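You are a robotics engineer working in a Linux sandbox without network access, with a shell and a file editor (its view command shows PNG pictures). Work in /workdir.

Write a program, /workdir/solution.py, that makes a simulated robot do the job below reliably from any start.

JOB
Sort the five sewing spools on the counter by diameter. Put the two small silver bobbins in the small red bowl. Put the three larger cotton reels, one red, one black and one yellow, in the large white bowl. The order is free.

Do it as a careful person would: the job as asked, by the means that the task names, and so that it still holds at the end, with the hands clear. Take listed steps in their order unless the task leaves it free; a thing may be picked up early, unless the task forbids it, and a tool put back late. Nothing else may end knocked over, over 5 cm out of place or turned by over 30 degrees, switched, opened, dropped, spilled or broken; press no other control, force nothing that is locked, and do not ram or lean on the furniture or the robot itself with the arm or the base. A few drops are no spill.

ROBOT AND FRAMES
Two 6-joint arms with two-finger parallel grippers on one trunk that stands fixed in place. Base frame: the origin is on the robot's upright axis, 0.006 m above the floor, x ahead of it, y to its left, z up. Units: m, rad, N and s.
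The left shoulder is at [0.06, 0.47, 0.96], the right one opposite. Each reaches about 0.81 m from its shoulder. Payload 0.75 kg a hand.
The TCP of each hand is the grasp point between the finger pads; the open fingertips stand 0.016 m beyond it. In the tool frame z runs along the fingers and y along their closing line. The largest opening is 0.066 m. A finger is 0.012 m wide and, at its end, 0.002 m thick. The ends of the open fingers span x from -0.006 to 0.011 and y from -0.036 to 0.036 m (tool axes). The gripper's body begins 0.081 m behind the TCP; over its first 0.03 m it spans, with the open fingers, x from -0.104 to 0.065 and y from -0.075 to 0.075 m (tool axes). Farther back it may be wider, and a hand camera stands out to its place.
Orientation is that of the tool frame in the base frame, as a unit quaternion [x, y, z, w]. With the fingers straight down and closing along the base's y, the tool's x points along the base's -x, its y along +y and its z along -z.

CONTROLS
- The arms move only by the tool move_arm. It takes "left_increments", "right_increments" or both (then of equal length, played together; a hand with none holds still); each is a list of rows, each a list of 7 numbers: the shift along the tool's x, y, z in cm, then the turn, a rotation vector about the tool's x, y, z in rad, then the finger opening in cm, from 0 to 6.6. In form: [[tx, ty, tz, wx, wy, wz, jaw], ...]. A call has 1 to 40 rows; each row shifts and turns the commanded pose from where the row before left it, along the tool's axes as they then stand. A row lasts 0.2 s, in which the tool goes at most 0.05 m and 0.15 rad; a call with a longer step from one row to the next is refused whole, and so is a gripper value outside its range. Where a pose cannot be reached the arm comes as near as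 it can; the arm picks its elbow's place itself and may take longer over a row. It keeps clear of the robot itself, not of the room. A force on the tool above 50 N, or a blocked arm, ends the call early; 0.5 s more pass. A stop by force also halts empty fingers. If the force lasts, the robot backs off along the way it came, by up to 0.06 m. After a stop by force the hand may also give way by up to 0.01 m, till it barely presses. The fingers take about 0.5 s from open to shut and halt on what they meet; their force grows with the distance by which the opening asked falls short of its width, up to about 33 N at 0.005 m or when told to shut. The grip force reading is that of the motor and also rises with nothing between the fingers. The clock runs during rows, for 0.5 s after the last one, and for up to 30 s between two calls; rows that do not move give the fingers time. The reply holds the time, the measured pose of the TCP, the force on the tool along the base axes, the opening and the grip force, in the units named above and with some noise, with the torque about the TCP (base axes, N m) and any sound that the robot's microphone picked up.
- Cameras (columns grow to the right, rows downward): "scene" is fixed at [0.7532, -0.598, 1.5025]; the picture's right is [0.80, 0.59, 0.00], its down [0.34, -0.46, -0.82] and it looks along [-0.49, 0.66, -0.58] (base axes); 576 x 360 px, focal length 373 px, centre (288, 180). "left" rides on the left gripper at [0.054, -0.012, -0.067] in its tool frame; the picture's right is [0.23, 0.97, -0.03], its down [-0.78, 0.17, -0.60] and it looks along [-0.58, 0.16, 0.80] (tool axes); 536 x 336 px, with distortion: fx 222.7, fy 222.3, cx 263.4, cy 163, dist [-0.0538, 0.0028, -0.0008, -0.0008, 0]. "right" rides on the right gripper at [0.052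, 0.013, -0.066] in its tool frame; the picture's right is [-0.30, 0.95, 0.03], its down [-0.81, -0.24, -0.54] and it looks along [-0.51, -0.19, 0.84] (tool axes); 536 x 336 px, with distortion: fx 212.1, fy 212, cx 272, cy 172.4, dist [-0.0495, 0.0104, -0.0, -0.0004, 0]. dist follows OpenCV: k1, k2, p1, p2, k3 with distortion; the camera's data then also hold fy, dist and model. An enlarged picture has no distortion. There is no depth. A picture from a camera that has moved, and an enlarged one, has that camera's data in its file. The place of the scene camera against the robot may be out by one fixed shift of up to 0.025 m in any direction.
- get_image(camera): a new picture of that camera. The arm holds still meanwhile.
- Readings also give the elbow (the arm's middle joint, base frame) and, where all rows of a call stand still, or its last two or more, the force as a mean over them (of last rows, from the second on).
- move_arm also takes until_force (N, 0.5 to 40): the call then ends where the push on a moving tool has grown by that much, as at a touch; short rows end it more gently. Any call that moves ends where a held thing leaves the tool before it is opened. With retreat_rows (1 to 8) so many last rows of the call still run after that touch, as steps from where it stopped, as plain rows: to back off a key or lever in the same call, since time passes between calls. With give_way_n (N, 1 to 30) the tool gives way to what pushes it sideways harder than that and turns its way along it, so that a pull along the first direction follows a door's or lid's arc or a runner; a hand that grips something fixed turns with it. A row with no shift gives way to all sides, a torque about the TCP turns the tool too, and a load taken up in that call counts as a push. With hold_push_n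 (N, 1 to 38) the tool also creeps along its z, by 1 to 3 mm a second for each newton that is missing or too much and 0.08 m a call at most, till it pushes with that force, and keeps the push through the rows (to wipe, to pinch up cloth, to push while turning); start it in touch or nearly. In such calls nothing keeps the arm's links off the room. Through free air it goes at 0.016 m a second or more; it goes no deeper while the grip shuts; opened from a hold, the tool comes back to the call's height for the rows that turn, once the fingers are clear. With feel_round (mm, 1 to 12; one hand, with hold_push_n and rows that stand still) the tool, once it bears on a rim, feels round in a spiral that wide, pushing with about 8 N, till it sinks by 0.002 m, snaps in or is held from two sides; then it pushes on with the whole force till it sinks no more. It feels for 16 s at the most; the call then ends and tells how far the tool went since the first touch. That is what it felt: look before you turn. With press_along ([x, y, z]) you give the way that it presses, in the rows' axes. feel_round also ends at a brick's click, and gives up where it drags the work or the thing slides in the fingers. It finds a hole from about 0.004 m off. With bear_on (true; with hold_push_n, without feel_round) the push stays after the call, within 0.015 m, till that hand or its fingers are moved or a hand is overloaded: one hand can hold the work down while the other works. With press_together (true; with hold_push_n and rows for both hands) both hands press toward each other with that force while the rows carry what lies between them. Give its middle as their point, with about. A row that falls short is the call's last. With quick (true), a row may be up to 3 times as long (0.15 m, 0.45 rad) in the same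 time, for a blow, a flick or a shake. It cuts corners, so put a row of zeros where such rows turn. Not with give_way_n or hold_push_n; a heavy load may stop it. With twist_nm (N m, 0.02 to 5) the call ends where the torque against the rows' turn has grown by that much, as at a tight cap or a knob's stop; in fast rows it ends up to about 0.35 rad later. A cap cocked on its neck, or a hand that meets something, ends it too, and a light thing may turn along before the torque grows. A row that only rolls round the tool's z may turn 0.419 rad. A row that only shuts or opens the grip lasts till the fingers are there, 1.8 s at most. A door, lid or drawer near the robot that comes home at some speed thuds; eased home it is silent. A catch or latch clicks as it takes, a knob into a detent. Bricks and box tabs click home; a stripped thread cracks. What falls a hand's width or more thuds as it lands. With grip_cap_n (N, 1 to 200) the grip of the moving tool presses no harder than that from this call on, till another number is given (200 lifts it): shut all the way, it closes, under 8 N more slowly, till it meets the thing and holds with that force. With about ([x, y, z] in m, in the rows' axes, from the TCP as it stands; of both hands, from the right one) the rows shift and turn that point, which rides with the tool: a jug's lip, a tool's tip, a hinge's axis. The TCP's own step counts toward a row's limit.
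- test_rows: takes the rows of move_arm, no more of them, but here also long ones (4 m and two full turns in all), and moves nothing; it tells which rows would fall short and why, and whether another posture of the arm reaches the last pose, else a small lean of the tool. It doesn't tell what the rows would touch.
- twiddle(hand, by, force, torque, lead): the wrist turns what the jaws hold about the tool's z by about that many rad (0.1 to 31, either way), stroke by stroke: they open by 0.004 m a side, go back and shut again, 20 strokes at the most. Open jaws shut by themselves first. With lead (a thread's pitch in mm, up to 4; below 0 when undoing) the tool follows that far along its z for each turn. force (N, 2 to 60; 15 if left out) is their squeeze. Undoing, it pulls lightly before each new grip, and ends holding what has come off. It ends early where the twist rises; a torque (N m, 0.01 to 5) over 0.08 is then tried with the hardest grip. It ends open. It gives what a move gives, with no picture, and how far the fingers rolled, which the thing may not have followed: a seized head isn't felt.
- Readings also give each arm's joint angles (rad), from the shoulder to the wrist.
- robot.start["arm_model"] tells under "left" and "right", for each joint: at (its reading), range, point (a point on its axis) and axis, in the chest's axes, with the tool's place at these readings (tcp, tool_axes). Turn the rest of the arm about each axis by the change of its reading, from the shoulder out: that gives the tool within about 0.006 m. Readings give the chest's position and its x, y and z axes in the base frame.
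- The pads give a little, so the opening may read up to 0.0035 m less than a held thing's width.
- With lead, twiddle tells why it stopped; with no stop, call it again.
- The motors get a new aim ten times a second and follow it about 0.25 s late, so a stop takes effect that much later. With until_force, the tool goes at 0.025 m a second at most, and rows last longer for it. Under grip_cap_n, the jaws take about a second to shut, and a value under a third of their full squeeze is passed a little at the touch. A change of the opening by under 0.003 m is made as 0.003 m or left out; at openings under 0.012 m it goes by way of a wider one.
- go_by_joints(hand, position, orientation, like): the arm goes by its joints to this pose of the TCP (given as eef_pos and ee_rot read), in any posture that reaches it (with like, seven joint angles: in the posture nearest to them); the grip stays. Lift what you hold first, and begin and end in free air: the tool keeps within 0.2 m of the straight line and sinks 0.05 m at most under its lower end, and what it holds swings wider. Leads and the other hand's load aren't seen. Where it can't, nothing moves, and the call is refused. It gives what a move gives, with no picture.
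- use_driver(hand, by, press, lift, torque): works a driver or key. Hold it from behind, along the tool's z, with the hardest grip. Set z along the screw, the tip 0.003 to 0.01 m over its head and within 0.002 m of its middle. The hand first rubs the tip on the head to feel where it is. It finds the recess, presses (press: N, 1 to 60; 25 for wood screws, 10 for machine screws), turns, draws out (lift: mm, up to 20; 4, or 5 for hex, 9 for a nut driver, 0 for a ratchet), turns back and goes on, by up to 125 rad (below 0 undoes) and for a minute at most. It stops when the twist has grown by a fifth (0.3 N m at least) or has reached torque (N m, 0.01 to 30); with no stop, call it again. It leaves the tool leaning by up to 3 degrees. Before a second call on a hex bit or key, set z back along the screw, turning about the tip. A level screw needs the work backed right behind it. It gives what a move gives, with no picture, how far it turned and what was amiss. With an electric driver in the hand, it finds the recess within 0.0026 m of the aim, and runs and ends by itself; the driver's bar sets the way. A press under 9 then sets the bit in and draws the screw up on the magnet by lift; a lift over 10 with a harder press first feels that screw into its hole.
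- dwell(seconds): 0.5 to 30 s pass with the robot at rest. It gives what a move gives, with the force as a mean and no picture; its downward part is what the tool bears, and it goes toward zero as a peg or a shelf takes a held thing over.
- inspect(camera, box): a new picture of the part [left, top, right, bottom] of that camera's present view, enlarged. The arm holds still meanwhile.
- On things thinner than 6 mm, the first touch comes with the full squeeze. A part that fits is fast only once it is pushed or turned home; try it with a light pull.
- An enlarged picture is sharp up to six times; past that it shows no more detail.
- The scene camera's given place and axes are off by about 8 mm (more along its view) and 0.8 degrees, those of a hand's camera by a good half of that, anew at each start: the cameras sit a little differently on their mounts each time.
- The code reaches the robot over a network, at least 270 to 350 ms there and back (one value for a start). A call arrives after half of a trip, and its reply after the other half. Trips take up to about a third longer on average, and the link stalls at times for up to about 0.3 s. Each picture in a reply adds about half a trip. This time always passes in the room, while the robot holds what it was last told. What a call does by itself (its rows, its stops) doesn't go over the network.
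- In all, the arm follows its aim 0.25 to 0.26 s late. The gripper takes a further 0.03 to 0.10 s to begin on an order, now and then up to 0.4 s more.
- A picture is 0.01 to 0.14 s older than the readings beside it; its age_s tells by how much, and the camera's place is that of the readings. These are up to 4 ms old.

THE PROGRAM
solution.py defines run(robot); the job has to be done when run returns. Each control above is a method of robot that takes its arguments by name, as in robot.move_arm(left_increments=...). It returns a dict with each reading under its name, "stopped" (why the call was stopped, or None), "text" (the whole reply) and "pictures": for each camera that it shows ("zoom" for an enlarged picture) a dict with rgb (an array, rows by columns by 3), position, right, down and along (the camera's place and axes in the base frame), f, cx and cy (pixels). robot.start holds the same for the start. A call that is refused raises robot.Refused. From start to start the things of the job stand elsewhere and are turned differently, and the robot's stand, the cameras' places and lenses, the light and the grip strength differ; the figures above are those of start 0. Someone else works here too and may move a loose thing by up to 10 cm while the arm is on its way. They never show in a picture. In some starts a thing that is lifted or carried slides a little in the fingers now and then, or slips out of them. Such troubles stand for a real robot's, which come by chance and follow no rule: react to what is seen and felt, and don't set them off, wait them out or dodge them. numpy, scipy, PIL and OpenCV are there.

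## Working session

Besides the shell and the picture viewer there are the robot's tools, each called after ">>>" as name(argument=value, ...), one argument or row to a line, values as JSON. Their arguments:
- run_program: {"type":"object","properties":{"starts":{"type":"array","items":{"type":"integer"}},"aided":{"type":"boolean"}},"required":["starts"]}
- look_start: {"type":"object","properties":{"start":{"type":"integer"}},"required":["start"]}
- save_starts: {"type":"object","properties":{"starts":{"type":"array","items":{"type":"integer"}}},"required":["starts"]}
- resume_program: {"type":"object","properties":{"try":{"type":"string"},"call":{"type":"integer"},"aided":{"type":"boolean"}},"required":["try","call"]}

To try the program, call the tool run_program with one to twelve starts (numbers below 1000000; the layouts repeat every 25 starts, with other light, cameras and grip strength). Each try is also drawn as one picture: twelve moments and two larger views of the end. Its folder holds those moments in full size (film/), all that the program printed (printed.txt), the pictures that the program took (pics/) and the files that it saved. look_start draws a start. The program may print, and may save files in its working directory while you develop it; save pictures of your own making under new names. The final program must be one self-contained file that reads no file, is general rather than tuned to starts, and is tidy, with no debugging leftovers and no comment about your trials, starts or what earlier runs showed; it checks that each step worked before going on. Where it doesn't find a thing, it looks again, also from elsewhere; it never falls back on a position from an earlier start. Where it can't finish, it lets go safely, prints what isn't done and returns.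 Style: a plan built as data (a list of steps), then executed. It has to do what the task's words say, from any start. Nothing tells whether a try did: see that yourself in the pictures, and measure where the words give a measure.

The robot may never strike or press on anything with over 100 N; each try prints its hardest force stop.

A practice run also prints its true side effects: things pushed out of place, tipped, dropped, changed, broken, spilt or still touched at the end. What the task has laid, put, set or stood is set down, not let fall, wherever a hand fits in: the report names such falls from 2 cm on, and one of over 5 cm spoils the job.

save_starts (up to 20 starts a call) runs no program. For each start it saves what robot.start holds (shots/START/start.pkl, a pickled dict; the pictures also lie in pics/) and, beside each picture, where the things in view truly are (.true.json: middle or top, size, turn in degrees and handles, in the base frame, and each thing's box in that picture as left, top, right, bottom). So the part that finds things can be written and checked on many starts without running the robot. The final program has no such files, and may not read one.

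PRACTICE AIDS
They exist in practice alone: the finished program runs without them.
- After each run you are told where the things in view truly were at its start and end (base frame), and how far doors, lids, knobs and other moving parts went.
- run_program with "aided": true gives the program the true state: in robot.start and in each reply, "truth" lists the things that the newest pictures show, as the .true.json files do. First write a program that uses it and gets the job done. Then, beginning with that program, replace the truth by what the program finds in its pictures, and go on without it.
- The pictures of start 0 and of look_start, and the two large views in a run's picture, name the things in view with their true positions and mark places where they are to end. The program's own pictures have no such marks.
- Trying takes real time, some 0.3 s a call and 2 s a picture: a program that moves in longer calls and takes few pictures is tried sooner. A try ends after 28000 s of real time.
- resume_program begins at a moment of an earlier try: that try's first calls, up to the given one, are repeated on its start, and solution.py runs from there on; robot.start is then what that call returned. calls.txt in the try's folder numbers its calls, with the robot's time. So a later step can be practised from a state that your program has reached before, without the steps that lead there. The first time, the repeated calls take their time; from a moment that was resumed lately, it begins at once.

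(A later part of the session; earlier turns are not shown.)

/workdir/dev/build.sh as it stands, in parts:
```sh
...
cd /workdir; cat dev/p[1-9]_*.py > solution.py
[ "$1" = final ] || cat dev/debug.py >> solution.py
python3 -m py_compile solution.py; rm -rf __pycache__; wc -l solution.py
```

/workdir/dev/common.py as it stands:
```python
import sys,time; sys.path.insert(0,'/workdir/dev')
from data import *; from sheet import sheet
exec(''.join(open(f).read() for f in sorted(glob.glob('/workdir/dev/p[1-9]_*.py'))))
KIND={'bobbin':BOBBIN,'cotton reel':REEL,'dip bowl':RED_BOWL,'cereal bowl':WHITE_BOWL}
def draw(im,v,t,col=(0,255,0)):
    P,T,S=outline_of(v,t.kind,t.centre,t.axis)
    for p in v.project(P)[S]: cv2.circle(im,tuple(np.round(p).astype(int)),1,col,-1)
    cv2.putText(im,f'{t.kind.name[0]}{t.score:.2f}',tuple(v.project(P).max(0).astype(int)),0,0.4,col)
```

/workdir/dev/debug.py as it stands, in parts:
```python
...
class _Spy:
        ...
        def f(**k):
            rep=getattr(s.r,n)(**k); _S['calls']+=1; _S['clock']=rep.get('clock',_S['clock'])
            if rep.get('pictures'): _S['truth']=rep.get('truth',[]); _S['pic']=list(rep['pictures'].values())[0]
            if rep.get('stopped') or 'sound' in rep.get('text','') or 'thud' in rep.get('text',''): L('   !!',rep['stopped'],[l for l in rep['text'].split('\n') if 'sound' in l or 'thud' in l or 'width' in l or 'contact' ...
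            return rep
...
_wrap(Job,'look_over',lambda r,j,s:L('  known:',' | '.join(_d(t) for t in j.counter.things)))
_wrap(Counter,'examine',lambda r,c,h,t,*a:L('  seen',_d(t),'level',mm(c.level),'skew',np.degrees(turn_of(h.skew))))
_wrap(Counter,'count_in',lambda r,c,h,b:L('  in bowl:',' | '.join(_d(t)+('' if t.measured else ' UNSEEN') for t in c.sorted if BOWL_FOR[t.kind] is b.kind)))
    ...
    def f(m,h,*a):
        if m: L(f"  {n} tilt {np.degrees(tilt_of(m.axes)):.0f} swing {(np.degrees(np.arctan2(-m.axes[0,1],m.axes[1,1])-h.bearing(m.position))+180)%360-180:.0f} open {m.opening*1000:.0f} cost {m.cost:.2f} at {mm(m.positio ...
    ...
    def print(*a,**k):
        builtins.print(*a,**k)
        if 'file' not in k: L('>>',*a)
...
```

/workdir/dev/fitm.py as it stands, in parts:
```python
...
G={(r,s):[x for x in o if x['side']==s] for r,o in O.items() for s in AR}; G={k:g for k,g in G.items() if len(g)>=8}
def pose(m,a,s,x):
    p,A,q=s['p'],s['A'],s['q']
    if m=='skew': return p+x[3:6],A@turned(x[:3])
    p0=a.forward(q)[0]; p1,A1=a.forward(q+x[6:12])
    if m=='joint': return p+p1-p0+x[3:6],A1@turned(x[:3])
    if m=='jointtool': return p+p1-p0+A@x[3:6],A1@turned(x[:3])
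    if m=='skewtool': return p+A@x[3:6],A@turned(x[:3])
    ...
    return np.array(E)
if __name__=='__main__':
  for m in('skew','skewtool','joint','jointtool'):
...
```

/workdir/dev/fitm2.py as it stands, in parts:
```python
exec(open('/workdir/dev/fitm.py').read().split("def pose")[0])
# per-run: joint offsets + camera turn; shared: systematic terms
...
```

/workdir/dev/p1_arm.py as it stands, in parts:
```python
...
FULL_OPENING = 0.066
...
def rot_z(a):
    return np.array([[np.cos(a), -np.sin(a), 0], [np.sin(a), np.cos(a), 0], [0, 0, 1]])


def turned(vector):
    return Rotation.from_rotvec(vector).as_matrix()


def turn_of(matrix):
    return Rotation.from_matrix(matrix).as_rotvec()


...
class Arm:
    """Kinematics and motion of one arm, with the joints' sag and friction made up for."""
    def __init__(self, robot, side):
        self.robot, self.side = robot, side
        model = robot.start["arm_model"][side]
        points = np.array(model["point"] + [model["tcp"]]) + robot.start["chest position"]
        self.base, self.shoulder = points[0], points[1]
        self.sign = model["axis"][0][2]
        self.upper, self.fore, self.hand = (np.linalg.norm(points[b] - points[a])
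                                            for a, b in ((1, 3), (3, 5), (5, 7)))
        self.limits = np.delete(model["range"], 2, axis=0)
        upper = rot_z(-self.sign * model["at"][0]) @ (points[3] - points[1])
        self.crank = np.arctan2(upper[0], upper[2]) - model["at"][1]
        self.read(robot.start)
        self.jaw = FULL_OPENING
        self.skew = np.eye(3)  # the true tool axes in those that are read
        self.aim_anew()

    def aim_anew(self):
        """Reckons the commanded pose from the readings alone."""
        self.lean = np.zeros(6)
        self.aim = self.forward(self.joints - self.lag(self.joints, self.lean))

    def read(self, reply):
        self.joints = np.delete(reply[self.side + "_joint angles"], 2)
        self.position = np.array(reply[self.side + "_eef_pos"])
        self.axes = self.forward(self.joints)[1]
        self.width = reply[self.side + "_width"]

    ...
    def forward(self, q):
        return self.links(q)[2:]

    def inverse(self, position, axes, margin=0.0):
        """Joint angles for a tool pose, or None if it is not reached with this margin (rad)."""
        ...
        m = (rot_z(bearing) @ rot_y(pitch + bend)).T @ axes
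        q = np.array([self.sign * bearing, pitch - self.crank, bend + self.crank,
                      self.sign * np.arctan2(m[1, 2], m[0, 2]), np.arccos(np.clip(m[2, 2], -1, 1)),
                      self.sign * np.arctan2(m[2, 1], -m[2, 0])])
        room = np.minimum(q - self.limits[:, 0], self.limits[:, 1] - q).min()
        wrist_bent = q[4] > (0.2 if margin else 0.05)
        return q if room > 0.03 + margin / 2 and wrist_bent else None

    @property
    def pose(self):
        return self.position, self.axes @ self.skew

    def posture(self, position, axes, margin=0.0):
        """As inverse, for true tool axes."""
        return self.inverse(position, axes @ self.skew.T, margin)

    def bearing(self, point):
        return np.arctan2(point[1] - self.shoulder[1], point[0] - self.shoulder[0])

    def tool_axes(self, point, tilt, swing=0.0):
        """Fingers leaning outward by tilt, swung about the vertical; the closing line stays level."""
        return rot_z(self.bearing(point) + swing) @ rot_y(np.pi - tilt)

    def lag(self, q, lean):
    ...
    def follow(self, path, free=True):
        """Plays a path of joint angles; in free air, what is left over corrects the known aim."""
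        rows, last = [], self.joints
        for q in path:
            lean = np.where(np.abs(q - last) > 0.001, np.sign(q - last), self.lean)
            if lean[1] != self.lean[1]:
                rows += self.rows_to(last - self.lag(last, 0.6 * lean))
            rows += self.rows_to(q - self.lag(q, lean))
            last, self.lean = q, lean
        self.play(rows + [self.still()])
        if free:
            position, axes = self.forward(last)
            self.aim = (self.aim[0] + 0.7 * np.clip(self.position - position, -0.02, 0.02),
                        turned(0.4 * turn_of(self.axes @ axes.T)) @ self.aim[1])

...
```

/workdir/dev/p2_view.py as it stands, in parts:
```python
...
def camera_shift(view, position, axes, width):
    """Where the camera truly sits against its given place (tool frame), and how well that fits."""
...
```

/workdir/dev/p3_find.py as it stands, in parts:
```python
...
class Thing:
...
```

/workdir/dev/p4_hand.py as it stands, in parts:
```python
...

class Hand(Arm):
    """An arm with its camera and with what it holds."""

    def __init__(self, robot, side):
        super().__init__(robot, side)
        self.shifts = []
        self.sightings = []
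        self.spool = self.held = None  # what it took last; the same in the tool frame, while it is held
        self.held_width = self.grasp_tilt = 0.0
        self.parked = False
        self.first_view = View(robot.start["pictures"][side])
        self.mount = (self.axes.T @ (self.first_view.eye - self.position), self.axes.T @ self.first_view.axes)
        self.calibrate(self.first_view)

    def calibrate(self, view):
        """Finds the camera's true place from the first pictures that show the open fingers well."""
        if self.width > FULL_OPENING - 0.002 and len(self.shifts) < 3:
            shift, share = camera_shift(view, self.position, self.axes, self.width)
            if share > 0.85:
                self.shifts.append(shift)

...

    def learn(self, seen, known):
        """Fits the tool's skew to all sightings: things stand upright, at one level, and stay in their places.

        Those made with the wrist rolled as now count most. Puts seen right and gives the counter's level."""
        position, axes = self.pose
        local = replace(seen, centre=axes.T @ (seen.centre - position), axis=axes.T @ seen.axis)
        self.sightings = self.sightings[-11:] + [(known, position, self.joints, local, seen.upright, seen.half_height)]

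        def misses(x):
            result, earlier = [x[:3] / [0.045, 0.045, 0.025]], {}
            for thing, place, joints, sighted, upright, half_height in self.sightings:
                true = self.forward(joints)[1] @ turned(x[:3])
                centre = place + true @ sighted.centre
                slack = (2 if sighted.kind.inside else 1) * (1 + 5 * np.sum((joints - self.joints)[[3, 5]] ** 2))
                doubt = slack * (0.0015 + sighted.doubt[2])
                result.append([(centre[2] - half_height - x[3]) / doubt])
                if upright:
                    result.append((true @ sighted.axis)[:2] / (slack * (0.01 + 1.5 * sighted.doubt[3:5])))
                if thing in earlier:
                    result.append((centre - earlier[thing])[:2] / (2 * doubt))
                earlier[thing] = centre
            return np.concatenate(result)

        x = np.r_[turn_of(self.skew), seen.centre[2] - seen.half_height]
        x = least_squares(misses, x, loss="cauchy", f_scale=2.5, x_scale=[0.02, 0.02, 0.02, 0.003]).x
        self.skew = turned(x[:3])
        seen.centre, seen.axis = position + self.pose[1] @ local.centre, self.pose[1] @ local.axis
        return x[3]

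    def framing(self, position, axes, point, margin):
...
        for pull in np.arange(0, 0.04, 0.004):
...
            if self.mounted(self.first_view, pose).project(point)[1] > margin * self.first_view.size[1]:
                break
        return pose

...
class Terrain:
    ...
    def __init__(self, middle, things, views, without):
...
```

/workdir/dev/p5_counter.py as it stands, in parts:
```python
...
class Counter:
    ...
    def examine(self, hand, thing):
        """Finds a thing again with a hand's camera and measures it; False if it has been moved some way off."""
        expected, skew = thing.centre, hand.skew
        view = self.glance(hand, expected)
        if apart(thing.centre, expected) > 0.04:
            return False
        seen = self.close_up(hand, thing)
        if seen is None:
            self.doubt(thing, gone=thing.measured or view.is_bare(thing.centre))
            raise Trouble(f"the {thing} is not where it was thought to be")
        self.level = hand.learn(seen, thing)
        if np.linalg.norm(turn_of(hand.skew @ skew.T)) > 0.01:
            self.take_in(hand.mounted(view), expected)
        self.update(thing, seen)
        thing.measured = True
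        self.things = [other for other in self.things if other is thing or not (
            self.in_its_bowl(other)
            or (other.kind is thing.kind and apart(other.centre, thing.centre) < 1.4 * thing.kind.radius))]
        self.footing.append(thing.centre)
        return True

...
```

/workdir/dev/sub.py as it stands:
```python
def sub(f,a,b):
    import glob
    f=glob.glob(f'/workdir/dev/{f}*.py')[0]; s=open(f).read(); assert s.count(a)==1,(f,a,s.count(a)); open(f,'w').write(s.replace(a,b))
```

```bash
cd /workdir && mkdir -p dev/old && cp dev/p[1-9]_*.py dev/old/ && cat > dev/t_learn.py <<'E'
exec(open('/workdir/dev/fitm.py').read().split("def pose")[0])
import os
from multiprocessing import Pool
if os.environ.get('OLD'): exec(''.join(open(f).read() for f in sorted(glob.glob('/workdir/dev/old/p[1-9]_*.py'))))
K={k.name:k for k in KIND.values()}
def replay(k):
    h=Hand.__new__(Hand); Arm.__init__(h,R,k[1]); h.sightings=[]; ids={}; out=[]
    for n,s in enumerate(G[k]):
        h.read({k[1]+'_joint angles':np.insert(s['q'],2,0),k[1]+'_eef_pos':s['p'],k[1]+'_width':0})
        p,A=h.pose; seen=Thing(K[s['kind']],p+A@s['loc'],A@s['ax'],.9,s['doubt']); pre=np.r_[1000*(seen.centre-s['true']),np.degrees(seen.axis[:2])]
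        key=s['kind'] if 'bowl' in s['kind'] else tuple(s['true'][:2].round(2))
        lv=h.learn(seen,key); tl=s['true'][2]-seen.half_height
        out.append((pre,np.r_[1000*(seen.centre-s['true']),np.degrees(seen.axis[:2])],1000*(lv-tl),abs(s['q'][3]),n,(k,s['call'])))
    return out
def report():
    with Pool(2) as p: Z=p.map(replay,list(G))
    for name,sel in(('all',lambda o:o[4]>0),('rolled',lambda o:o[3]>.5)):
        pre=np.array([o[0]-z[i-1][1]*[1,1,1,0,0] for z in Z for i,o in enumerate(z) if sel(o)]); post=np.array([o[1]-z[i-1][1]*[1,1,1,0,0] for z in Z for i,o in enumerate(z) if sel(o)])
        ab=np.array([np.r_[o[1][:3],o[2]] for z in Z for o in z if sel(o)]); f=lambda E:f"{np.sqrt((E**2).mean(0))} max {np.abs(E).max(0)}"
        print(name,len(pre),'\n  step before',f(pre),'\n  step after ',f(post),'\n  absolute,level',f(ab))
    return Z
if __name__=='__main__': report()
E
cd dev && python3 - <<'E'
from sub import sub
sub('p1','''        self.read(robot.start)
        self.jaw = FULL_OPENING
        self.skew = np.eye(3)  # the true tool axes in those that are read
        self.aim_anew()
''','''        middle = self.shoulder + rot_z(self.sign * 0.7) @ [0.5, 0, 0]
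        self.usual = self.inverse(middle, self.tool_axes(middle, 0.1))
        self.set_offsets(np.zeros(6))
        self.read(robot.start)
        self.jaw = FULL_OPENING
        self.aim_anew()

    def set_offsets(self, offsets):
        """Takes the joints to stand this far from their readings, with the TCP true in the usual posture."""
        self.offsets = offsets
        self.drift = self.forward(self.usual + offsets)[0] - self.forward(self.usual)[0]
''')
sub('p1','''        self.position = np.array(reply[self.side + "_eef_pos"])
        self.axes = self.forward(self.joints)[1]
''','''        self.reading = np.array(reply[self.side + "_eef_pos"]), self.forward(self.joints)[1]
''')
sub('p1','''    @property
    def pose(self):
        return self.position, self.axes @ self.skew

    def posture(self, position, axes, margin=0.0):
        """As inverse, for true tool axes."""
        return self.inverse(position, axes @ self.skew.T, margin)
''','''    def true_pose(self, q):
        position, axes = self.forward(q + self.offsets)
        return position - self.drift, axes

    @property
    def pose(self):
        return self.true_pose(self.joints)

    @property
    def position(self):
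        return self.pose[0]

    def posture(self, position, axes, margin=0.0):
        """The joint readings at which the tool truly has this pose, or None."""
        q = self.inverse(position + self.drift, axes, margin)
        return None if q is None else q - self.offsets
''')
sub('p1','''np.clip(self.position - position, -0.02, 0.02),
                        turned(0.4 * turn_of(self.axes @ axes.T))''','''np.clip(self.reading[0] - position, -0.02, 0.02),
                        turned(0.4 * turn_of(self.reading[1] @ axes.T))''')
sub('p4','''        self.mount = (self.axes.T @ (self.first_view.eye - self.position), self.axes.T @ self.first_view.axes)
''','''        position, axes = self.reading
        self.mount = (axes.T @ (self.first_view.eye - position), axes.T @ self.first_view.axes)
''')
sub('p4','''camera_shift(view, self.position, self.axes, self.width)''','''camera_shift(view, *self.reading, self.width)''')
s=open('p4_hand.py').read(); a=s.index('    def learn('); b=s.index('    def framing(')
s=s[:a]+'''    def learn(self, seen, known):
        """Fits the joints' offsets to all sightings: things stand upright, at one level, and stay in their places.

        Puts seen right and gives the counter's level."""
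        position, axes = self.pose
        local = replace(seen, centre=axes.T @ (seen.centre - position), axis=axes.T @ seen.axis)
        self.sightings = self.sightings[-19:] + [(known, self.joints, local, seen.upright, seen.half_height)]

        def misses(x):
            result, earlier = [x[:5] / OFFSET_SPREAD], {}
            for thing, joints, sighted, upright, half_height in self.sightings:
                place, true = self.forward(joints + np.r_[0, x[:5]])
                centre, slack = place + true @ sighted.centre, 2 if sighted.kind.inside else 1
                doubt = slack * (0.001 + sighted.doubt[2])
                result.append([(centre[2] - half_height - x[5]) / doubt])
                if upright:
                    result.append((true @ sighted.axis)[:2] / (slack * (0.008 + 1.5 * sighted.doubt[3:5])))
                if thing in earlier:
                    result.append((centre - earlier[thing])[:2] / (1.5 * doubt))
                earlier[thing] = centre
            return np.concatenate(result)

        x = np.r_[self.offsets[1:], seen.centre[2] - seen.half_height + self.drift[2]]
        x = least_squares(misses, x, loss="cauchy", f_scale=2.5, x_scale=[*OFFSET_SPREAD, 0.003]).x
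        self.set_offsets(np.r_[0, x[:5]])
        position, axes = self.pose
        seen.centre, seen.axis = position + axes @ local.centre, axes @ local.axis
        return x[5] - self.drift[2]

'''+s[b:]
s=s.replace('''class Hand(Arm):''','''OFFSET_SPREAD = np.radians([0.4, 0.5, 2.2, 1.3, 1.9])  # how far the joints after the first may be misread


class Hand(Arm):''')
open('p4_hand.py','w').write(s)
sub('p5','''        expected, skew = thing.centre, hand.skew
''','''        expected, axes = thing.centre, hand.pose[1]
''')
sub('p5','''turn_of(hand.skew @ skew.T)''','''turn_of(hand.pose[1] @ axes.T)''')
s=open('debug.py').read().replace("'skew',np.degrees(turn_of(h.skew))","'off',np.degrees(h.offsets[1:])"); open('debug.py','w').write(s)
E
grep -n 'skew\|\.axes\b' p[1456]_*.py | grep -v 'release.axes\|grasp.axes\|view.axes\|other.axes\|earlier.axes'; cd ..; OMP_NUM_THREADS=1 OLD=1 timeout 280 python3 dev/t_learn.py;  time OMP_NUM_THREADS=1 timeout 280 python3 dev/t_learn.py
```

```text
all 898 
  step before [3.6 3.4 2.8 1.1 1. ] max [21.9 19.8 17.1  5.1  7.9] 
  step after  [3.2 3.3 2.7 0.7 0.7] max [22.1 19.8 14.3  5.   7. ] 
  absolute,level [3.  4.2 2.9 2.5] max [23.2 21.9 13.4 13.2]
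rolled 57 
  step before [7.4 6.3 5.4 2.2 2.2] max [19.8 15.5 17.1  5.1  7.8] 
  step after  [6.8 6.2 5.  1.2 1.4] max [20.3 18.3 14.1  5.   7. ] 
  absolute,level [7.2 9.  6.5 6. ] max [19.4 18.2 13.4 13.2]
all 898 
  step before [2.5 2.  1.8 0.8 0.7] max [23.2 19.6 14.   6.2  4.4] 
  step after  [2.6 2.1 1.8 0.7 0.6] max [23.3 19.6 13.9  6.2  4.4] 
  absolute,level [3.  4.  2.1 1.8] max [24.  25.8 12.2  6. ]
rolled 57 
  step before [4.1 2.8 1.5 1.4 1.4] max [15.4  7.4  4.3  3.9  4.4] 
  step after  [3.8 2.2 1.4 1.2 1.2] max [14.2  6.2  4.1  3.9  4.4] 
  absolute,level [3.8 6.2 1.8 1.9] max [12.  13.5  6.4  5.3]
real	0m7.411s
user	0m13.347s
sys	0m0.065s
```

```bash
cd /workdir; ls; ls dev; wc -l dev/p*.py; cat dev/build.sh; cat dev/p1_arm.py
```

```text
dev
pics
runs
shots
solution.py
start0
view
__pycache__
build.sh
camoff.pkl
camshift.pkl
collect.py
common.py
data.py
debug.py
det.pkl
ends.sh
fing.py
fitj.py
fitj2.py
fitm.py
fitm2.py
jd.pkl
jd.py
kin.py
lib0.py
mont.py
old
p1_arm.py
p2_view.py
p3_find.py
p4_hand.py
p5_counter.py
p6_job.py
plot.py
sheet.py
show.py
sight.pkl
sight.py
sub.py
t_all.py
t_bowl.py
t_bowls.py
t_bowls2.py
t_cling.py
t_det.py
t_err.py
t_fing.py
t_learn.py
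t_rel.py
t_show.py
t_terr.py
truth.py
vv.py
when.py
x_drop.py
x_lay.py
x_lay2.py
x_stick.py
  234 dev/p1_arm.py
  217 dev/p2_view.py
  262 dev/p3_find.py
  336 dev/p4_hand.py
  216 dev/p5_counter.py
  292 dev/p6_job.py
   13 dev/plot.py
 1570 total
#!/bin/sh
cd /workdir; cat dev/p[1-9]_*.py > solution.py
[ "$1" = final ] || cat dev/debug.py >> solution.py
python3 -m py_compile solution.py; rm -rf __pycache__; wc -l solution.py
"""Sorts the sewing spools: bobbins into the red bowl, cotton reels into the white bowl."""
from copy import copy
from dataclasses import dataclass, field, replace
from itertools import product

import cv2
import numpy as np
from scipy import ndimage
from scipy.optimize import least_squares
from scipy.spatial.transform import Rotation

UP = np.array([0.0, 0.0, 1.0])
FULL_OPENING = 0.066
SQUEEZE = 12  # N


class Trouble(Exception):
    """A step did not go as it should."""


def unit(v):
    return v / (np.linalg.norm(v, axis=-1, keepdims=True) + 1e-12)


def apart(a, b):
    """Distance as seen from above."""
    return np.linalg.norm(np.asarray(a)[..., :2] - np.asarray(b)[..., :2], axis=-1)


def rot_y(a):
    return np.array([[np.cos(a), 0, np.sin(a)], [0, 1, 0], [-np.sin(a), 0, np.cos(a)]])


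def rot_z(a):
    return np.array([[np.cos(a), -np.sin(a), 0], [np.sin(a), np.cos(a), 0], [0, 0, 1]])


def turned(vector):
    return Rotation.from_rotvec(vector).as_matrix()


def turn_of(matrix):
    return Rotation.from_matrix(matrix).as_rotvec()


def disc(middle, radius, step):
    """A level grid of points round middle."""
    steps = np.arange(-radius, radius, step)
    grid = np.stack(np.meshgrid(steps, steps, [0.0]), -1).reshape(-1, 3)
    return middle + grid[np.linalg.norm(grid, axis=1) < radius]


def in_batches(function, items):
    return np.concatenate([function(part) for part in np.array_split(items, len(items) // 1500 + 1)])


def brush(radius):
    return cv2.getStructuringElement(cv2.MORPH_ELLIPSE, (2 * round(radius) + 1,) * 2)


# ---------------------------------------------------------------- arms

class Arm:
    """Kinematics and motion of one arm, with the joints' sag and friction made up for."""

    def __init__(self, robot, side):
        self.robot, self.side = robot, side
        model = robot.start["arm_model"][side]
        points = np.array(model["point"] + [model["tcp"]]) + robot.start["chest position"]
        self.base, self.shoulder = points[0], points[1]
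        self.sign = model["axis"][0][2]
        self.upper, self.fore, self.hand = (np.linalg.norm(points[b] - points[a])
                                            for a, b in ((1, 3), (3, 5), (5, 7)))
        self.limits = np.delete(model["range"], 2, axis=0)
        upper = rot_z(-self.sign * model["at"][0]) @ (points[3] - points[1])
        self.crank = np.arctan2(upper[0], upper[2]) - model["at"][1]
        middle = self.shoulder + rot_z(self.sign * 0.7) @ [0.5, 0, 0]
        self.usual = self.inverse(middle, self.tool_axes(middle, 0.1))
        self.set_offsets(np.zeros(6))
        self.read(robot.start)
        self.jaw = FULL_OPENING
        self.aim_anew()

    def set_offsets(self, offsets):
        """Takes the joints to stand this far from their readings, with the TCP true in the usual posture."""
        self.offsets = offsets
        self.drift = self.forward(self.usual + offsets)[0] - self.forward(self.usual)[0]

    def aim_anew(self):
        """Reckons the commanded pose from the readings alone."""
        self.lean = np.zeros(6)
        self.aim = self.forward(self.joints - self.lag(self.joints, self.lean))

    def read(self, reply):
        self.joints = np.delete(reply[self.side + "_joint angles"], 2)
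        self.reading = np.array(reply[self.side + "_eef_pos"]), self.forward(self.joints)[1]
        self.width = reply[self.side + "_width"]

    def links(self, q):
        """Elbow, wrist, TCP and tool axes at these joint angles."""
        waist = rot_z(self.sign * q[0])
        forearm = waist @ rot_y(q[1] + q[2])
        axes = forearm @ rot_z(self.sign * q[3]) @ rot_y(q[4]) @ rot_z(self.sign * q[5])
        elbow = self.shoulder + self.upper * (waist @ rot_y(q[1] + self.crank))[:, 2]
        wrist = elbow + self.fore * forearm[:, 2]
        return elbow, wrist, wrist + self.hand * axes[:, 2], axes

    def forward(self, q):
        return self.links(q)[2:]

    def inverse(self, position, axes, margin=0.0):
        """Joint angles for a tool pose, or None if it is not reached with this margin (rad)."""
        wrist = position - self.hand * axes[:, 2] - self.shoulder
        cosine = (wrist @ wrist - self.upper ** 2 - self.fore ** 2) / (2 * self.upper * self.fore)
        if abs(cosine) > np.cos(0.12 + 2 * margin):
            return None
        bend, bearing = np.arccos(cosine), np.arctan2(wrist[1], wrist[0])
        pitch = (np.arctan2(np.hypot(*wrist[:2]), wrist[2])
                 - np.arctan2(self.fore * np.sin(bend), self.upper + self.fore * cosine))
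        m = (rot_z(bearing) @ rot_y(pitch + bend)).T @ axes
        q = np.array([self.sign * bearing, pitch - self.crank, bend + self.crank,
                      self.sign * np.arctan2(m[1, 2], m[0, 2]), np.arccos(np.clip(m[2, 2], -1, 1)),
                      self.sign * np.arctan2(m[2, 1], -m[2, 0])])
        room = np.minimum(q - self.limits[:, 0], self.limits[:, 1] - q).min()
        wrist_bent = q[4] > (0.2 if margin else 0.05)
        return q if room > 0.03 + margin / 2 and wrist_bent else None

    def true_pose(self, q):
        position, axes = self.forward(q + self.offsets)
        return position - self.drift, axes

    @property
    def pose(self):
        return self.true_pose(self.joints)

    @property
    def position(self):
        return self.pose[0]

    def posture(self, position, axes, margin=0.0):
        """The joint readings at which the tool truly has this pose, or None."""
        q = self.inverse(position + self.drift, axes, margin)
        return None if q is None else q - self.offsets

    def bearing(self, point):
        return np.arctan2(point[1] - self.shoulder[1], point[0] - self.shoulder[0])

    def tool_axes(self, point, tilt, swing=0.0):
        """Fingers leaning outward by tilt, swung about the vertical; the closing line stays level."""
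        return rot_z(self.bearing(point) + swing) @ rot_y(np.pi - tilt)

    def lag(self, q, lean):
        """How far the joints rest from their command; lean is the way that each last moved."""
        lever = self.upper * np.sin(q[1] + self.crank) + self.fore / 2 * np.sin(q[1] + q[2])
        sag = np.array([0, 0.057 * lever, 0.007, 0, 0.002, 0])
        friction = np.array([0.002, 0.010 + 0.029 * lever, 0.007, 0.0016, 0.0028, 0.0028])
        return sag - lean * friction

    def line(self, start, end, step):
        """Joint angles along a straight line between two poses, or None if it leaves the reach."""
        turn = turn_of(end[1] @ start[1].T)
        count = int(max(np.linalg.norm(end[0] - start[0]) / step, np.linalg.norm(turn) / 0.09)) + 1
        path = [self.posture(start[0] + s * (end[0] - start[0]), turned(s * turn) @ start[1])
                for s in np.arange(1, count + 1) / count]
        return None if any(q is None for q in path) else path

    def sweep(self, start, end, step):
        """Joint angles along an even change from one posture to another."""
        poses = [self.forward(q) for q in np.linspace(start, end, 9)]
        count = int(8 * max(max(np.linalg.norm(b[0] - a[0]) / step,
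                                np.linalg.norm(turn_of(b[1] @ a[1].T)) / 0.09)
                            for a, b in zip(poses, poses[1:]))) + 1
        return list(np.linspace(start, end, count + 1)[1:])

    def move(self, position, axes, step=0.025, free=True):
        """Goes to a pose: straight where the joints can follow that, else by the joints."""
        end = self.posture(position, axes)
        if end is None:
            raise Trouble(f"the {self.side} arm does not reach there")
        path = self.line(self.pose, (position, axes), step)
        if path is None or np.abs(np.diff([self.joints] + path, axis=0)).max() > 0.3:
            path = self.sweep(self.joints, end, step)
        self.follow(path, free)

    def settle(self, position, axes, within=0.002):
        """Goes slowly to a pose near the work, and takes up what it falls short by."""
        self.move(position, axes, 0.008, free=False)
        miss = position - self.position
        if np.linalg.norm(miss) > within:
            self.move(position + np.clip(miss, -0.003, 0.003), axes, 0.008, free=False)

    def follow(self, path, free=True):
        """Plays a path of joint angles; in free air, what is left over corrects the known aim."""
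        rows, last = [], self.joints
        for q in path:
            lean = np.where(np.abs(q - last) > 0.001, np.sign(q - last), self.lean)
            if lean[1] != self.lean[1]:
                rows += self.rows_to(last - self.lag(last, 0.6 * lean))
            rows += self.rows_to(q - self.lag(q, lean))
            last, self.lean = q, lean
        self.play(rows + [self.still()])
        if free:
            position, axes = self.forward(last)
            self.aim = (self.aim[0] + 0.7 * np.clip(self.reading[0] - position, -0.02, 0.02),
                        turned(0.4 * turn_of(self.reading[1] @ axes.T)) @ self.aim[1])

    def rows_to(self, q):
        (start, start_axes), (end, end_axes) = self.aim, self.forward(q)
        turn = turn_of(start_axes.T @ end_axes)
        count = int(max(np.linalg.norm(end - start) / 0.048, np.linalg.norm(turn) / 0.145)) + 1
        self.aim = (end, end_axes)
        return [[*(100 * (start_axes @ turned(turn * i / count)).T @ (end - start) / count),
                 *(turn / count), 100 * self.jaw] for i in range(count)]

    def still(self):
        return [0, 0, 0, 0, 0, 0, 100 * self.jaw]

    def play(self, rows, **options):
        for first in range(0, len(rows), 40):
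            part = np.round(rows[first:first + 40], 6).tolist()
            reply = self.robot.move_arm(**{self.side + "_increments": part}, **options)
            self.read(reply)
            if reply["stopped"]:
                self.aim_anew()
                raise Trouble(f"the {self.side} arm stopped: {reply['stopped']}")

    def grip(self, opening):
        """Moves the fingers and waits till they are there or have come to a halt."""
        self.jaw = float(np.clip(opening, 0, FULL_OPENING))
        for rows in (3, 1, 1, 2):
            before = self.width
            self.play([self.still()] * rows, grip_cap_n=SQUEEZE)
            if abs(self.width - self.jaw) < 0.0015 or (rows < 3 and abs(self.width - before) < 0.0005):
                break
```

```bash
cd /workdir; cat dev/p4_hand.py
```

```text
# ---------------------------------------------------------------- hands

OFFSET_SPREAD = np.radians([0.4, 0.5, 2.2, 1.3, 1.9])  # how far the joints after the first may be misread


class Hand(Arm):
    """An arm with its camera and with what it holds."""

    def __init__(self, robot, side):
        super().__init__(robot, side)
        self.shifts = []
        self.sightings = []
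        self.spool = self.held = None  # what it took last; the same in the tool frame, while it is held
        self.held_width = self.grasp_tilt = 0.0
        self.parked = False
        self.first_view = View(robot.start["pictures"][side])
        position, axes = self.reading
        self.mount = (axes.T @ (self.first_view.eye - position), axes.T @ self.first_view.axes)
        self.calibrate(self.first_view)

    def calibrate(self, view):
        """Finds the camera's true place from the first pictures that show the open fingers well."""
        if self.width > FULL_OPENING - 0.002 and len(self.shifts) < 3:
            shift, share = camera_shift(view, *self.reading, self.width)
            if share > 0.85:
                self.shifts.append(shift)

    def mounted(self, view, pose=None):
        """The view, with its camera where it truly is now, or would be at another pose."""
        position, axes = pose or self.pose
        shift = np.median(self.shifts, 0) if self.shifts else 0
        view.eye, view.axes = position + axes @ (self.mount[0] + shift), axes @ self.mount[1]
        return view

    def look(self, around=None):
        """A picture of the whole view, or enlarged to the points in around."""
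        if around is None:
            view = View(self.robot.get_image(camera=self.side)["pictures"][self.side])
            self.calibrate(view)
        else:
            box = self.mounted(self.first_view).box_around(around)
            view = View(self.robot.inspect(camera=self.side, box=box)["pictures"]["zoom"])
        position, axes = self.pose
        parts = [finger_corners(self.width, side) for side in (1, -1)] + self.load(0.002)
        return self.mounted(view).without(position + part @ axes.T for part in parts)

    def load(self, margin=0.0):
        return [self.held.hull(margin)] if self.held else []

    def take(self, spool, width):
        """Shuts the fingers on a spool that should be this wide."""
        opening = self.jaw
        self.grip(0)
        if not width - 0.008 < self.width < width + 0.002:
            self.grip(opening)
            raise Trouble(f"the {self.side} hand missed the {spool}")
        position, axes = self.pose
        self.spool, self.held_width, self.grasp_tilt = spool, self.width, tilt_of(axes)
        self.held = replace(spool, centre=axes.T @ (spool.centre - position) * [1, 0, 1], axis=axes.T @ spool.axis)

    def let_go(self, release):
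        """Sets the spool down and gives it with its new place. Shutting the fingers above it shows that it stayed."""
        spool = self.spool
        for press in (0, 0.004, 0.007, 0.010):
            self.settle(release.position, release.axes)
            self.check_hold()
            position, axes = self.pose
            if position[2] > release.position[2] + 0.017:
                raise Trouble(f"something is in the way of the {spool}")
            spool.centre, spool.axis = position + axes @ self.held.centre, axes @ self.held.axis
            self.grip(release.opening)
            if press:
                self.move(position - press * UP, axes, 0.004, free=False)
            self.move(*self.raised(position, axes, spool.top[2] + 0.029), 0.012)
            self.grip(0)
            if self.width < 0.5 * self.held_width:
                self.held = None
                return spool
        raise Trouble(f"the {spool} clings to the {self.side} hand")

    def check_hold(self):
        if self.width < 0.5 * self.held_width:
            raise Trouble(f"the {self.spool} has slipped out of the {self.side} hand")

    def still_holds(self):
        self.grip(self.jaw)
        return self.jaw == 0 and self.width > 0.5 * self.held_width

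    def learn(self, seen, known):
        """Fits the joints' offsets to all sightings: things stand upright, at one level, and stay in their places.

        Puts seen right and gives the counter's level."""
        position, axes = self.pose
        local = replace(seen, centre=axes.T @ (seen.centre - position), axis=axes.T @ seen.axis)
        self.sightings = self.sightings[-19:] + [(known, self.joints, local, seen.upright, seen.half_height)]

        def misses(x):
            result, earlier = [x[:5] / OFFSET_SPREAD], {}
            for thing, joints, sighted, upright, half_height in self.sightings:
                place, true = self.forward(joints + np.r_[0, x[:5]])
                centre, slack = place + true @ sighted.centre, 2 if sighted.kind.inside else 1
                doubt = slack * (0.001 + sighted.doubt[2])
                result.append([(centre[2] - half_height - x[5]) / doubt])
                if upright:
                    result.append((true @ sighted.axis)[:2] / (slack * (0.008 + 1.5 * sighted.doubt[3:5])))
                if thing in earlier:
                    result.append((centre - earlier[thing])[:2] / (1.5 * doubt))
                earlier[thing] = centre
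            return np.concatenate(result)

        x = np.r_[self.offsets[1:], seen.centre[2] - seen.half_height + self.drift[2]]
        x = least_squares(misses, x, loss="cauchy", f_scale=2.5, x_scale=[*OFFSET_SPREAD, 0.003]).x
        self.set_offsets(np.r_[0, x[:5]])
        position, axes = self.pose
        seen.centre, seen.axis = position + axes @ local.centre, axes @ local.axis
        return x[5] - self.drift[2]

    def framing(self, position, axes, point, margin):
        """This pose, shifted till the point shows below the picture's top by this share of its height."""
        for pull in np.arange(0, 0.04, 0.004):
            pose = (position + pull * axes[:, 0], axes)
            if self.mounted(self.first_view, pose).project(point)[1] > margin * self.first_view.size[1]:
                break
        return pose

    def viewpoint(self, point, distance):
        """The most upright pose that has this point in the open part of the picture, or None."""
        for tilt in np.radians(np.arange(0, 56, 5)):
            axes = self.tool_axes(point, tilt)
            pose = self.framing(point - axes @ [-0.1 * distance - 0.012, 0, distance + 0.08 * tilt], axes, point, 0.27)
            if self.posture(*pose, 0.1) is not None:
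                return pose
        return None

    def rest_pose(self, bearing):
        """Drawn back and high, turned inward by bearing."""
        position = self.shoulder + rot_z(self.sign * bearing) @ [0.24, 0, 0.2]
        return position, self.tool_axes(position, 0)

    def bearing_clear_of(self, eye, points):
        """The bearing of the rest pose in which the arm hides the fewest of these points from a camera."""
        def hidden(bearing):
            joints = [self.shoulder, *self.links(self.posture(*self.rest_pose(bearing)))[:3]]
            body = np.concatenate([np.linspace(a, b, 8) for a, b in zip(joints, joints[1:])]) - eye
            gaps = np.linalg.norm(np.cross(unit(points - eye)[:, None], body), axis=-1).min(1)
            return (gaps < 0.07).mean() + 0.01 * bearing

        return min((0.0, 0.5, 1.0, 1.35), key=hidden)

    def raised(self, position, axes, height):
        """The pose above this one at that height, drawn in toward the shoulder if it is out of reach."""
        inward = -rot_z(self.bearing(position))[:, 0]
        for pull, tilt in product(np.arange(0, 0.12, 0.005), (0, 0.1, 0.2)):
            place = np.r_[position[:2], height] + pull * inward
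            leaning = turned(tilt * np.cross(UP, inward)) @ axes
            if self.posture(place, leaning, 0.04) is not None:
                return place, leaning
        raise Trouble(f"the {self.side} arm cannot rise there")


def gripper_points(width):
    """Points on the underside of the fingers and of the gripper's body, in the tool frame."""
    points = []
    for side in (1, -1):
        tip, knuckle, root = finger_corners(width, side).reshape(3, 4, 3)
        for corners in [*np.linspace(tip, knuckle, 9), root]:
            points += [*corners, *(corners + corners[[1, 3, 0, 2]]) / 2]
    points += product((-0.03, 0, 0.03), np.linspace(-0.075, 0.075, 11), [-0.079])
    points += product((-0.03, 0, 0.03), (-0.1, -0.085, 0.085, 0.1), [-0.105])
    points += product((-0.1, -0.08, -0.055, 0.045, 0.062), (-0.02, 0, 0.02), [-0.079])
    return np.array(points + [(0.054, y, -0.064) for y in (-0.014, 0.014)])


# ---------------------------------------------------------------- room to move

class Terrain:
    """Height maps over the counter: of the job's things by their shapes, of all else by the pictures."""
    CELL, COARSE, CELLS = 0.002, 4, 560
    MARGINS = ((0.0, 12.0), (0.004, 3.0), (0.008, 1.0), (0.014, 0.3))  # (room kept, cost of lacking it)

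    def __init__(self, middle, things, views, without):
        self.level = middle[2]
        self.origin = middle[:2] - self.CELL * self.CELLS / 2
        steps = np.arange(self.CELLS) * self.CELL
        cells = np.stack(np.meshgrid(steps, steps, indexing="ij"), -1) + self.origin
        heights, taken = np.zeros((2, self.CELLS, self.CELLS), np.float32)
        for thing in things:
            shape = self.shape_of(thing, cells)
            taken = np.maximum(taken, shape)
            heights = heights if thing is without else np.maximum(heights, shape)
        self.known = [cv2.dilate(heights, brush(margin / self.CELL)) for margin, _ in self.MARGINS]
        taken = cv2.dilate(taken, brush(0.018 / self.CELL))[::self.COARSE, ::self.COARSE] > 0
        self.cells = cells[::self.COARSE, ::self.COARSE]
        self.bare, self.clutter = self.carve(views, taken)

    def shape_of(self, thing, cells):
        if thing.kind.inside:
            distance = apart(cells, thing.centre)
            inside = np.interp(distance, *np.transpose(thing.kind.inside))
            return (inside * (distance < thing.kind.radius)).astype(np.float32)
        hull = thing.hull()
        corners = np.round((hull[:, 1::-1] - self.origin[::-1]) / self.CELL).astype(np.int32)
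        return cv2.fillConvexPoly(np.zeros(cells.shape[:2], np.float32), cv2.convexHull(corners),
                                  hull[:, 2].max() - self.level)

    def carve(self, views, taken):
        """A point is free if some picture shows bare counter behind it."""
        levels = np.arange(0, 0.11, 0.015)
        free = np.zeros((len(levels), *taken.shape), bool)
        for view, (i, height) in product(views, enumerate(levels)):
            points = np.dstack([self.cells, np.full(taken.shape, self.level + height)])
            free[i] |= view.is_bare(points)
        counter = np.zeros(taken.shape, np.uint8)
        if free[0].any():
            cv2.fillConvexPoly(counter, cv2.convexHull(cv2.findNonZero(free[0].astype(np.uint8))), 1)
        feet = cv2.morphologyEx(counter * ~(free[0] | taken), cv2.MORPH_OPEN, brush(2))
        tops = ((levels[:, None, None] + 0.008) * ~free).max(0) * cv2.dilate(feet, brush(4)) * ~taken
        return free[0], tops.astype(np.float32)

    def under(self, heights, points):
        """The map's heights at these points."""
        index = np.round((points[..., :2] - self.origin) / (self.CELL * self.CELLS / len(heights)))
        index = np.clip(index, 0, len(heights) - 1).astype(int)
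        return heights[index[..., 0], index[..., 1]]

    def depth(self, heights, points):
        """How far each point lies under the map; far above it where nothing stands."""
        under = self.under(heights, points)
        return np.where(under > 0, under + self.level - points[..., 2], -1.0)

    def cost(self, points):
        """How badly these points crowd what stands on the counter."""
        cost = sum(weight * np.sqrt(ramp(self.depth(heights, points).max() + margin / 2, 0, 0.025))
                   for heights, (margin, weight) in zip(self.known, self.MARGINS))
        return cost + 3 * np.sqrt(ramp(np.maximum(self.depth(self.clutter, points), 0).sum(), 0, 0.5))

    def lift_over(self, points):
        """How far these points must rise to pass over everything."""
        return max(self.depth(self.known[-1], points).max(), self.depth(self.clutter, points).max(),
                   self.level - points[..., 2].min())

    def clear_spots(self):
        """The bare places on the counter, and the room round each."""
        clear = (cv2.morphologyEx(self.bare.astype(np.uint8), cv2.MORPH_CLOSE, brush(1))
                 & (self.known[0][::self.COARSE, ::self.COARSE] == 0)) > 0
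        return self.cells[clear], ndimage.distance_transform_edt(clear)[clear] * self.CELL * self.COARSE


@dataclass
class Move:
    """A tool pose at the work, with the opening that the fingers have there."""
    position: np.ndarray
    axes: np.ndarray
    opening: float
    cost: float
    width: float = 0.0  # of the spool between the fingers

    def is_near(self, other):
        return apart(self.position, other.position) < 0.008 and np.linalg.norm(turn_of(self.axes @ other.axes.T)) < 0.1


def tilt_of(axes):
    return np.arccos(np.clip(-axes[2, 2], -1, 1))


def least_tilt(hand, point):
    """The least lean with which the hand reaches a point; large if it does not."""
    return next((tilt for tilt in np.radians(np.arange(0, 70, 2.5))
                 if hand.posture(point, hand.tool_axes(point, tilt), 0.1) is not None), np.pi)


def grasp_position(spool, axes):
    """Where the TCP goes to take a spool."""
    tilt, base = tilt_of(axes), spool.centre[2] - spool.half_height
    if spool.kind is REEL and spool.upright:
        touch, tip = 0.036, 0.024 + 0.004 * np.sin(tilt)
    else:
        touch, tip = max(spool.half_height, 0.009), (0.002 if spool.upright else 0.004) + 0.005 * np.sin(tilt)
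    back = min((touch - tip) / np.cos(tilt), 0.014)
    return np.r_[spool.centre[:2], base + touch] - axes @ [PAD_X, 0, TIP_Z - back]


def cheapest(moves, earlier):
    """The best of the moves, or None; an earlier choice is kept unless another is clearly better."""
    return min(moves, key=lambda move: move.cost - 1.5 * bool(earlier and move.is_near(earlier)), default=None)


def plan_grasp(hand, spool, terrain, wanted_tilt, earlier):
    """The cheapest way for this hand to take the spool, or None."""
    if spool.upright:
        swings = [(swing, 2 * spool.kind.radius) for swing in np.radians(np.arange(-100, 101, 10))]
    else:
        along = np.arctan2(spool.axis[1], spool.axis[0]) - hand.bearing(spool.centre)
        swings = [((along + i * np.pi / 2 + np.pi) % (2 * np.pi) - np.pi,
                   spool.kind.height if i % 2 else 2 * spool.kind.radius) for i in range(4)]
    least = 15 if spool.kind is BOBBIN else 0  # thin flanges dig into pads that meet them squarely
    most = 65 if spool.kind is REEL and spool.upright else 50
    moves = []
    for (swing, width), (play, squeeze_cost) in product(swings, ((0.024, 0), (0.014, 0.5))):
        opening = min(width + play, FULL_OPENING)
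        points = gripper_points(opening)
        for tilt in np.radians(np.arange(least, most + 1, 5)):
            axes = hand.tool_axes(spool.centre, tilt, swing)
            position = grasp_position(spool, axes)
            joints = hand.posture(position, axes, 0.05)
            if abs(swing) < 2.2 and joints is not None:
                placed = position + points @ axes.T
                cost = (terrain.cost(placed) + squeeze_cost + 0.3 * swing ** 2 + 2 * tilt ** 2 + 0.5 * joints[3] ** 2
                        + 4 * max(wanted_tilt - tilt, 0) + (width > 0.04)
                        + 1.5 * (hand.posture(position + 0.03 * UP, axes, 0.12) is None)
                        + 10 * ramp(placed[points[:, 2] < -0.05, 2].min() - terrain.level, 0.008, -0.002))
                cost += sum(1.5 for other in spool.failed if np.linalg.norm(turn_of(other @ axes.T)) < 0.3)
                moves.append(Move(position, axes, opening, cost, width))
    return cheapest(moves, earlier and replace(earlier, position=grasp_position(spool, earlier.axes)))


def plan_release(hand, spots, terrain, earlier):
    """The cheapest way to set the held spool down at one of the spots, (place, cost), or None."""
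    opening = min(hand.held_width + (0.009 if hand.held.kind is REEL else 0.007), FULL_OPENING)
    points, hull, moves = gripper_points(opening), hand.held.hull(), []
    lean_cost = 25 if hand.held.kind is REEL else 4
    for (spot, spot_cost), swing, lean in product(spots, np.radians(np.arange(-90, 91, 15)),
                                                  np.radians([0, -8, 8, -16, 16, -26, 26, -40, 40])):
        tilt = hand.grasp_tilt + lean
        axes = hand.tool_axes(spot, tilt, swing)
        position = np.r_[spot[:2], terrain.level] - axes @ hand.held.centre
        load = position + hull @ axes.T
        rise = (terrain.under(terrain.known[0], load) + terrain.level - load[:, 2]).max() + 0.001
        position, perch = position + rise * UP, load[:, 2].min() + rise - terrain.level
        if tilt > -0.25 and hand.posture(position, axes, 0.06) is not None:
            cost = (0.6 * terrain.cost(position + points @ axes.T) + spot_cost + 0.3 * swing ** 2 + tilt ** 2
                    + lean_cost * lean ** 2 + 400 * max(perch - 0.009, 0))
            moves.append(Move(position, axes, opening, cost))
    return cheapest(moves, earlier)
```

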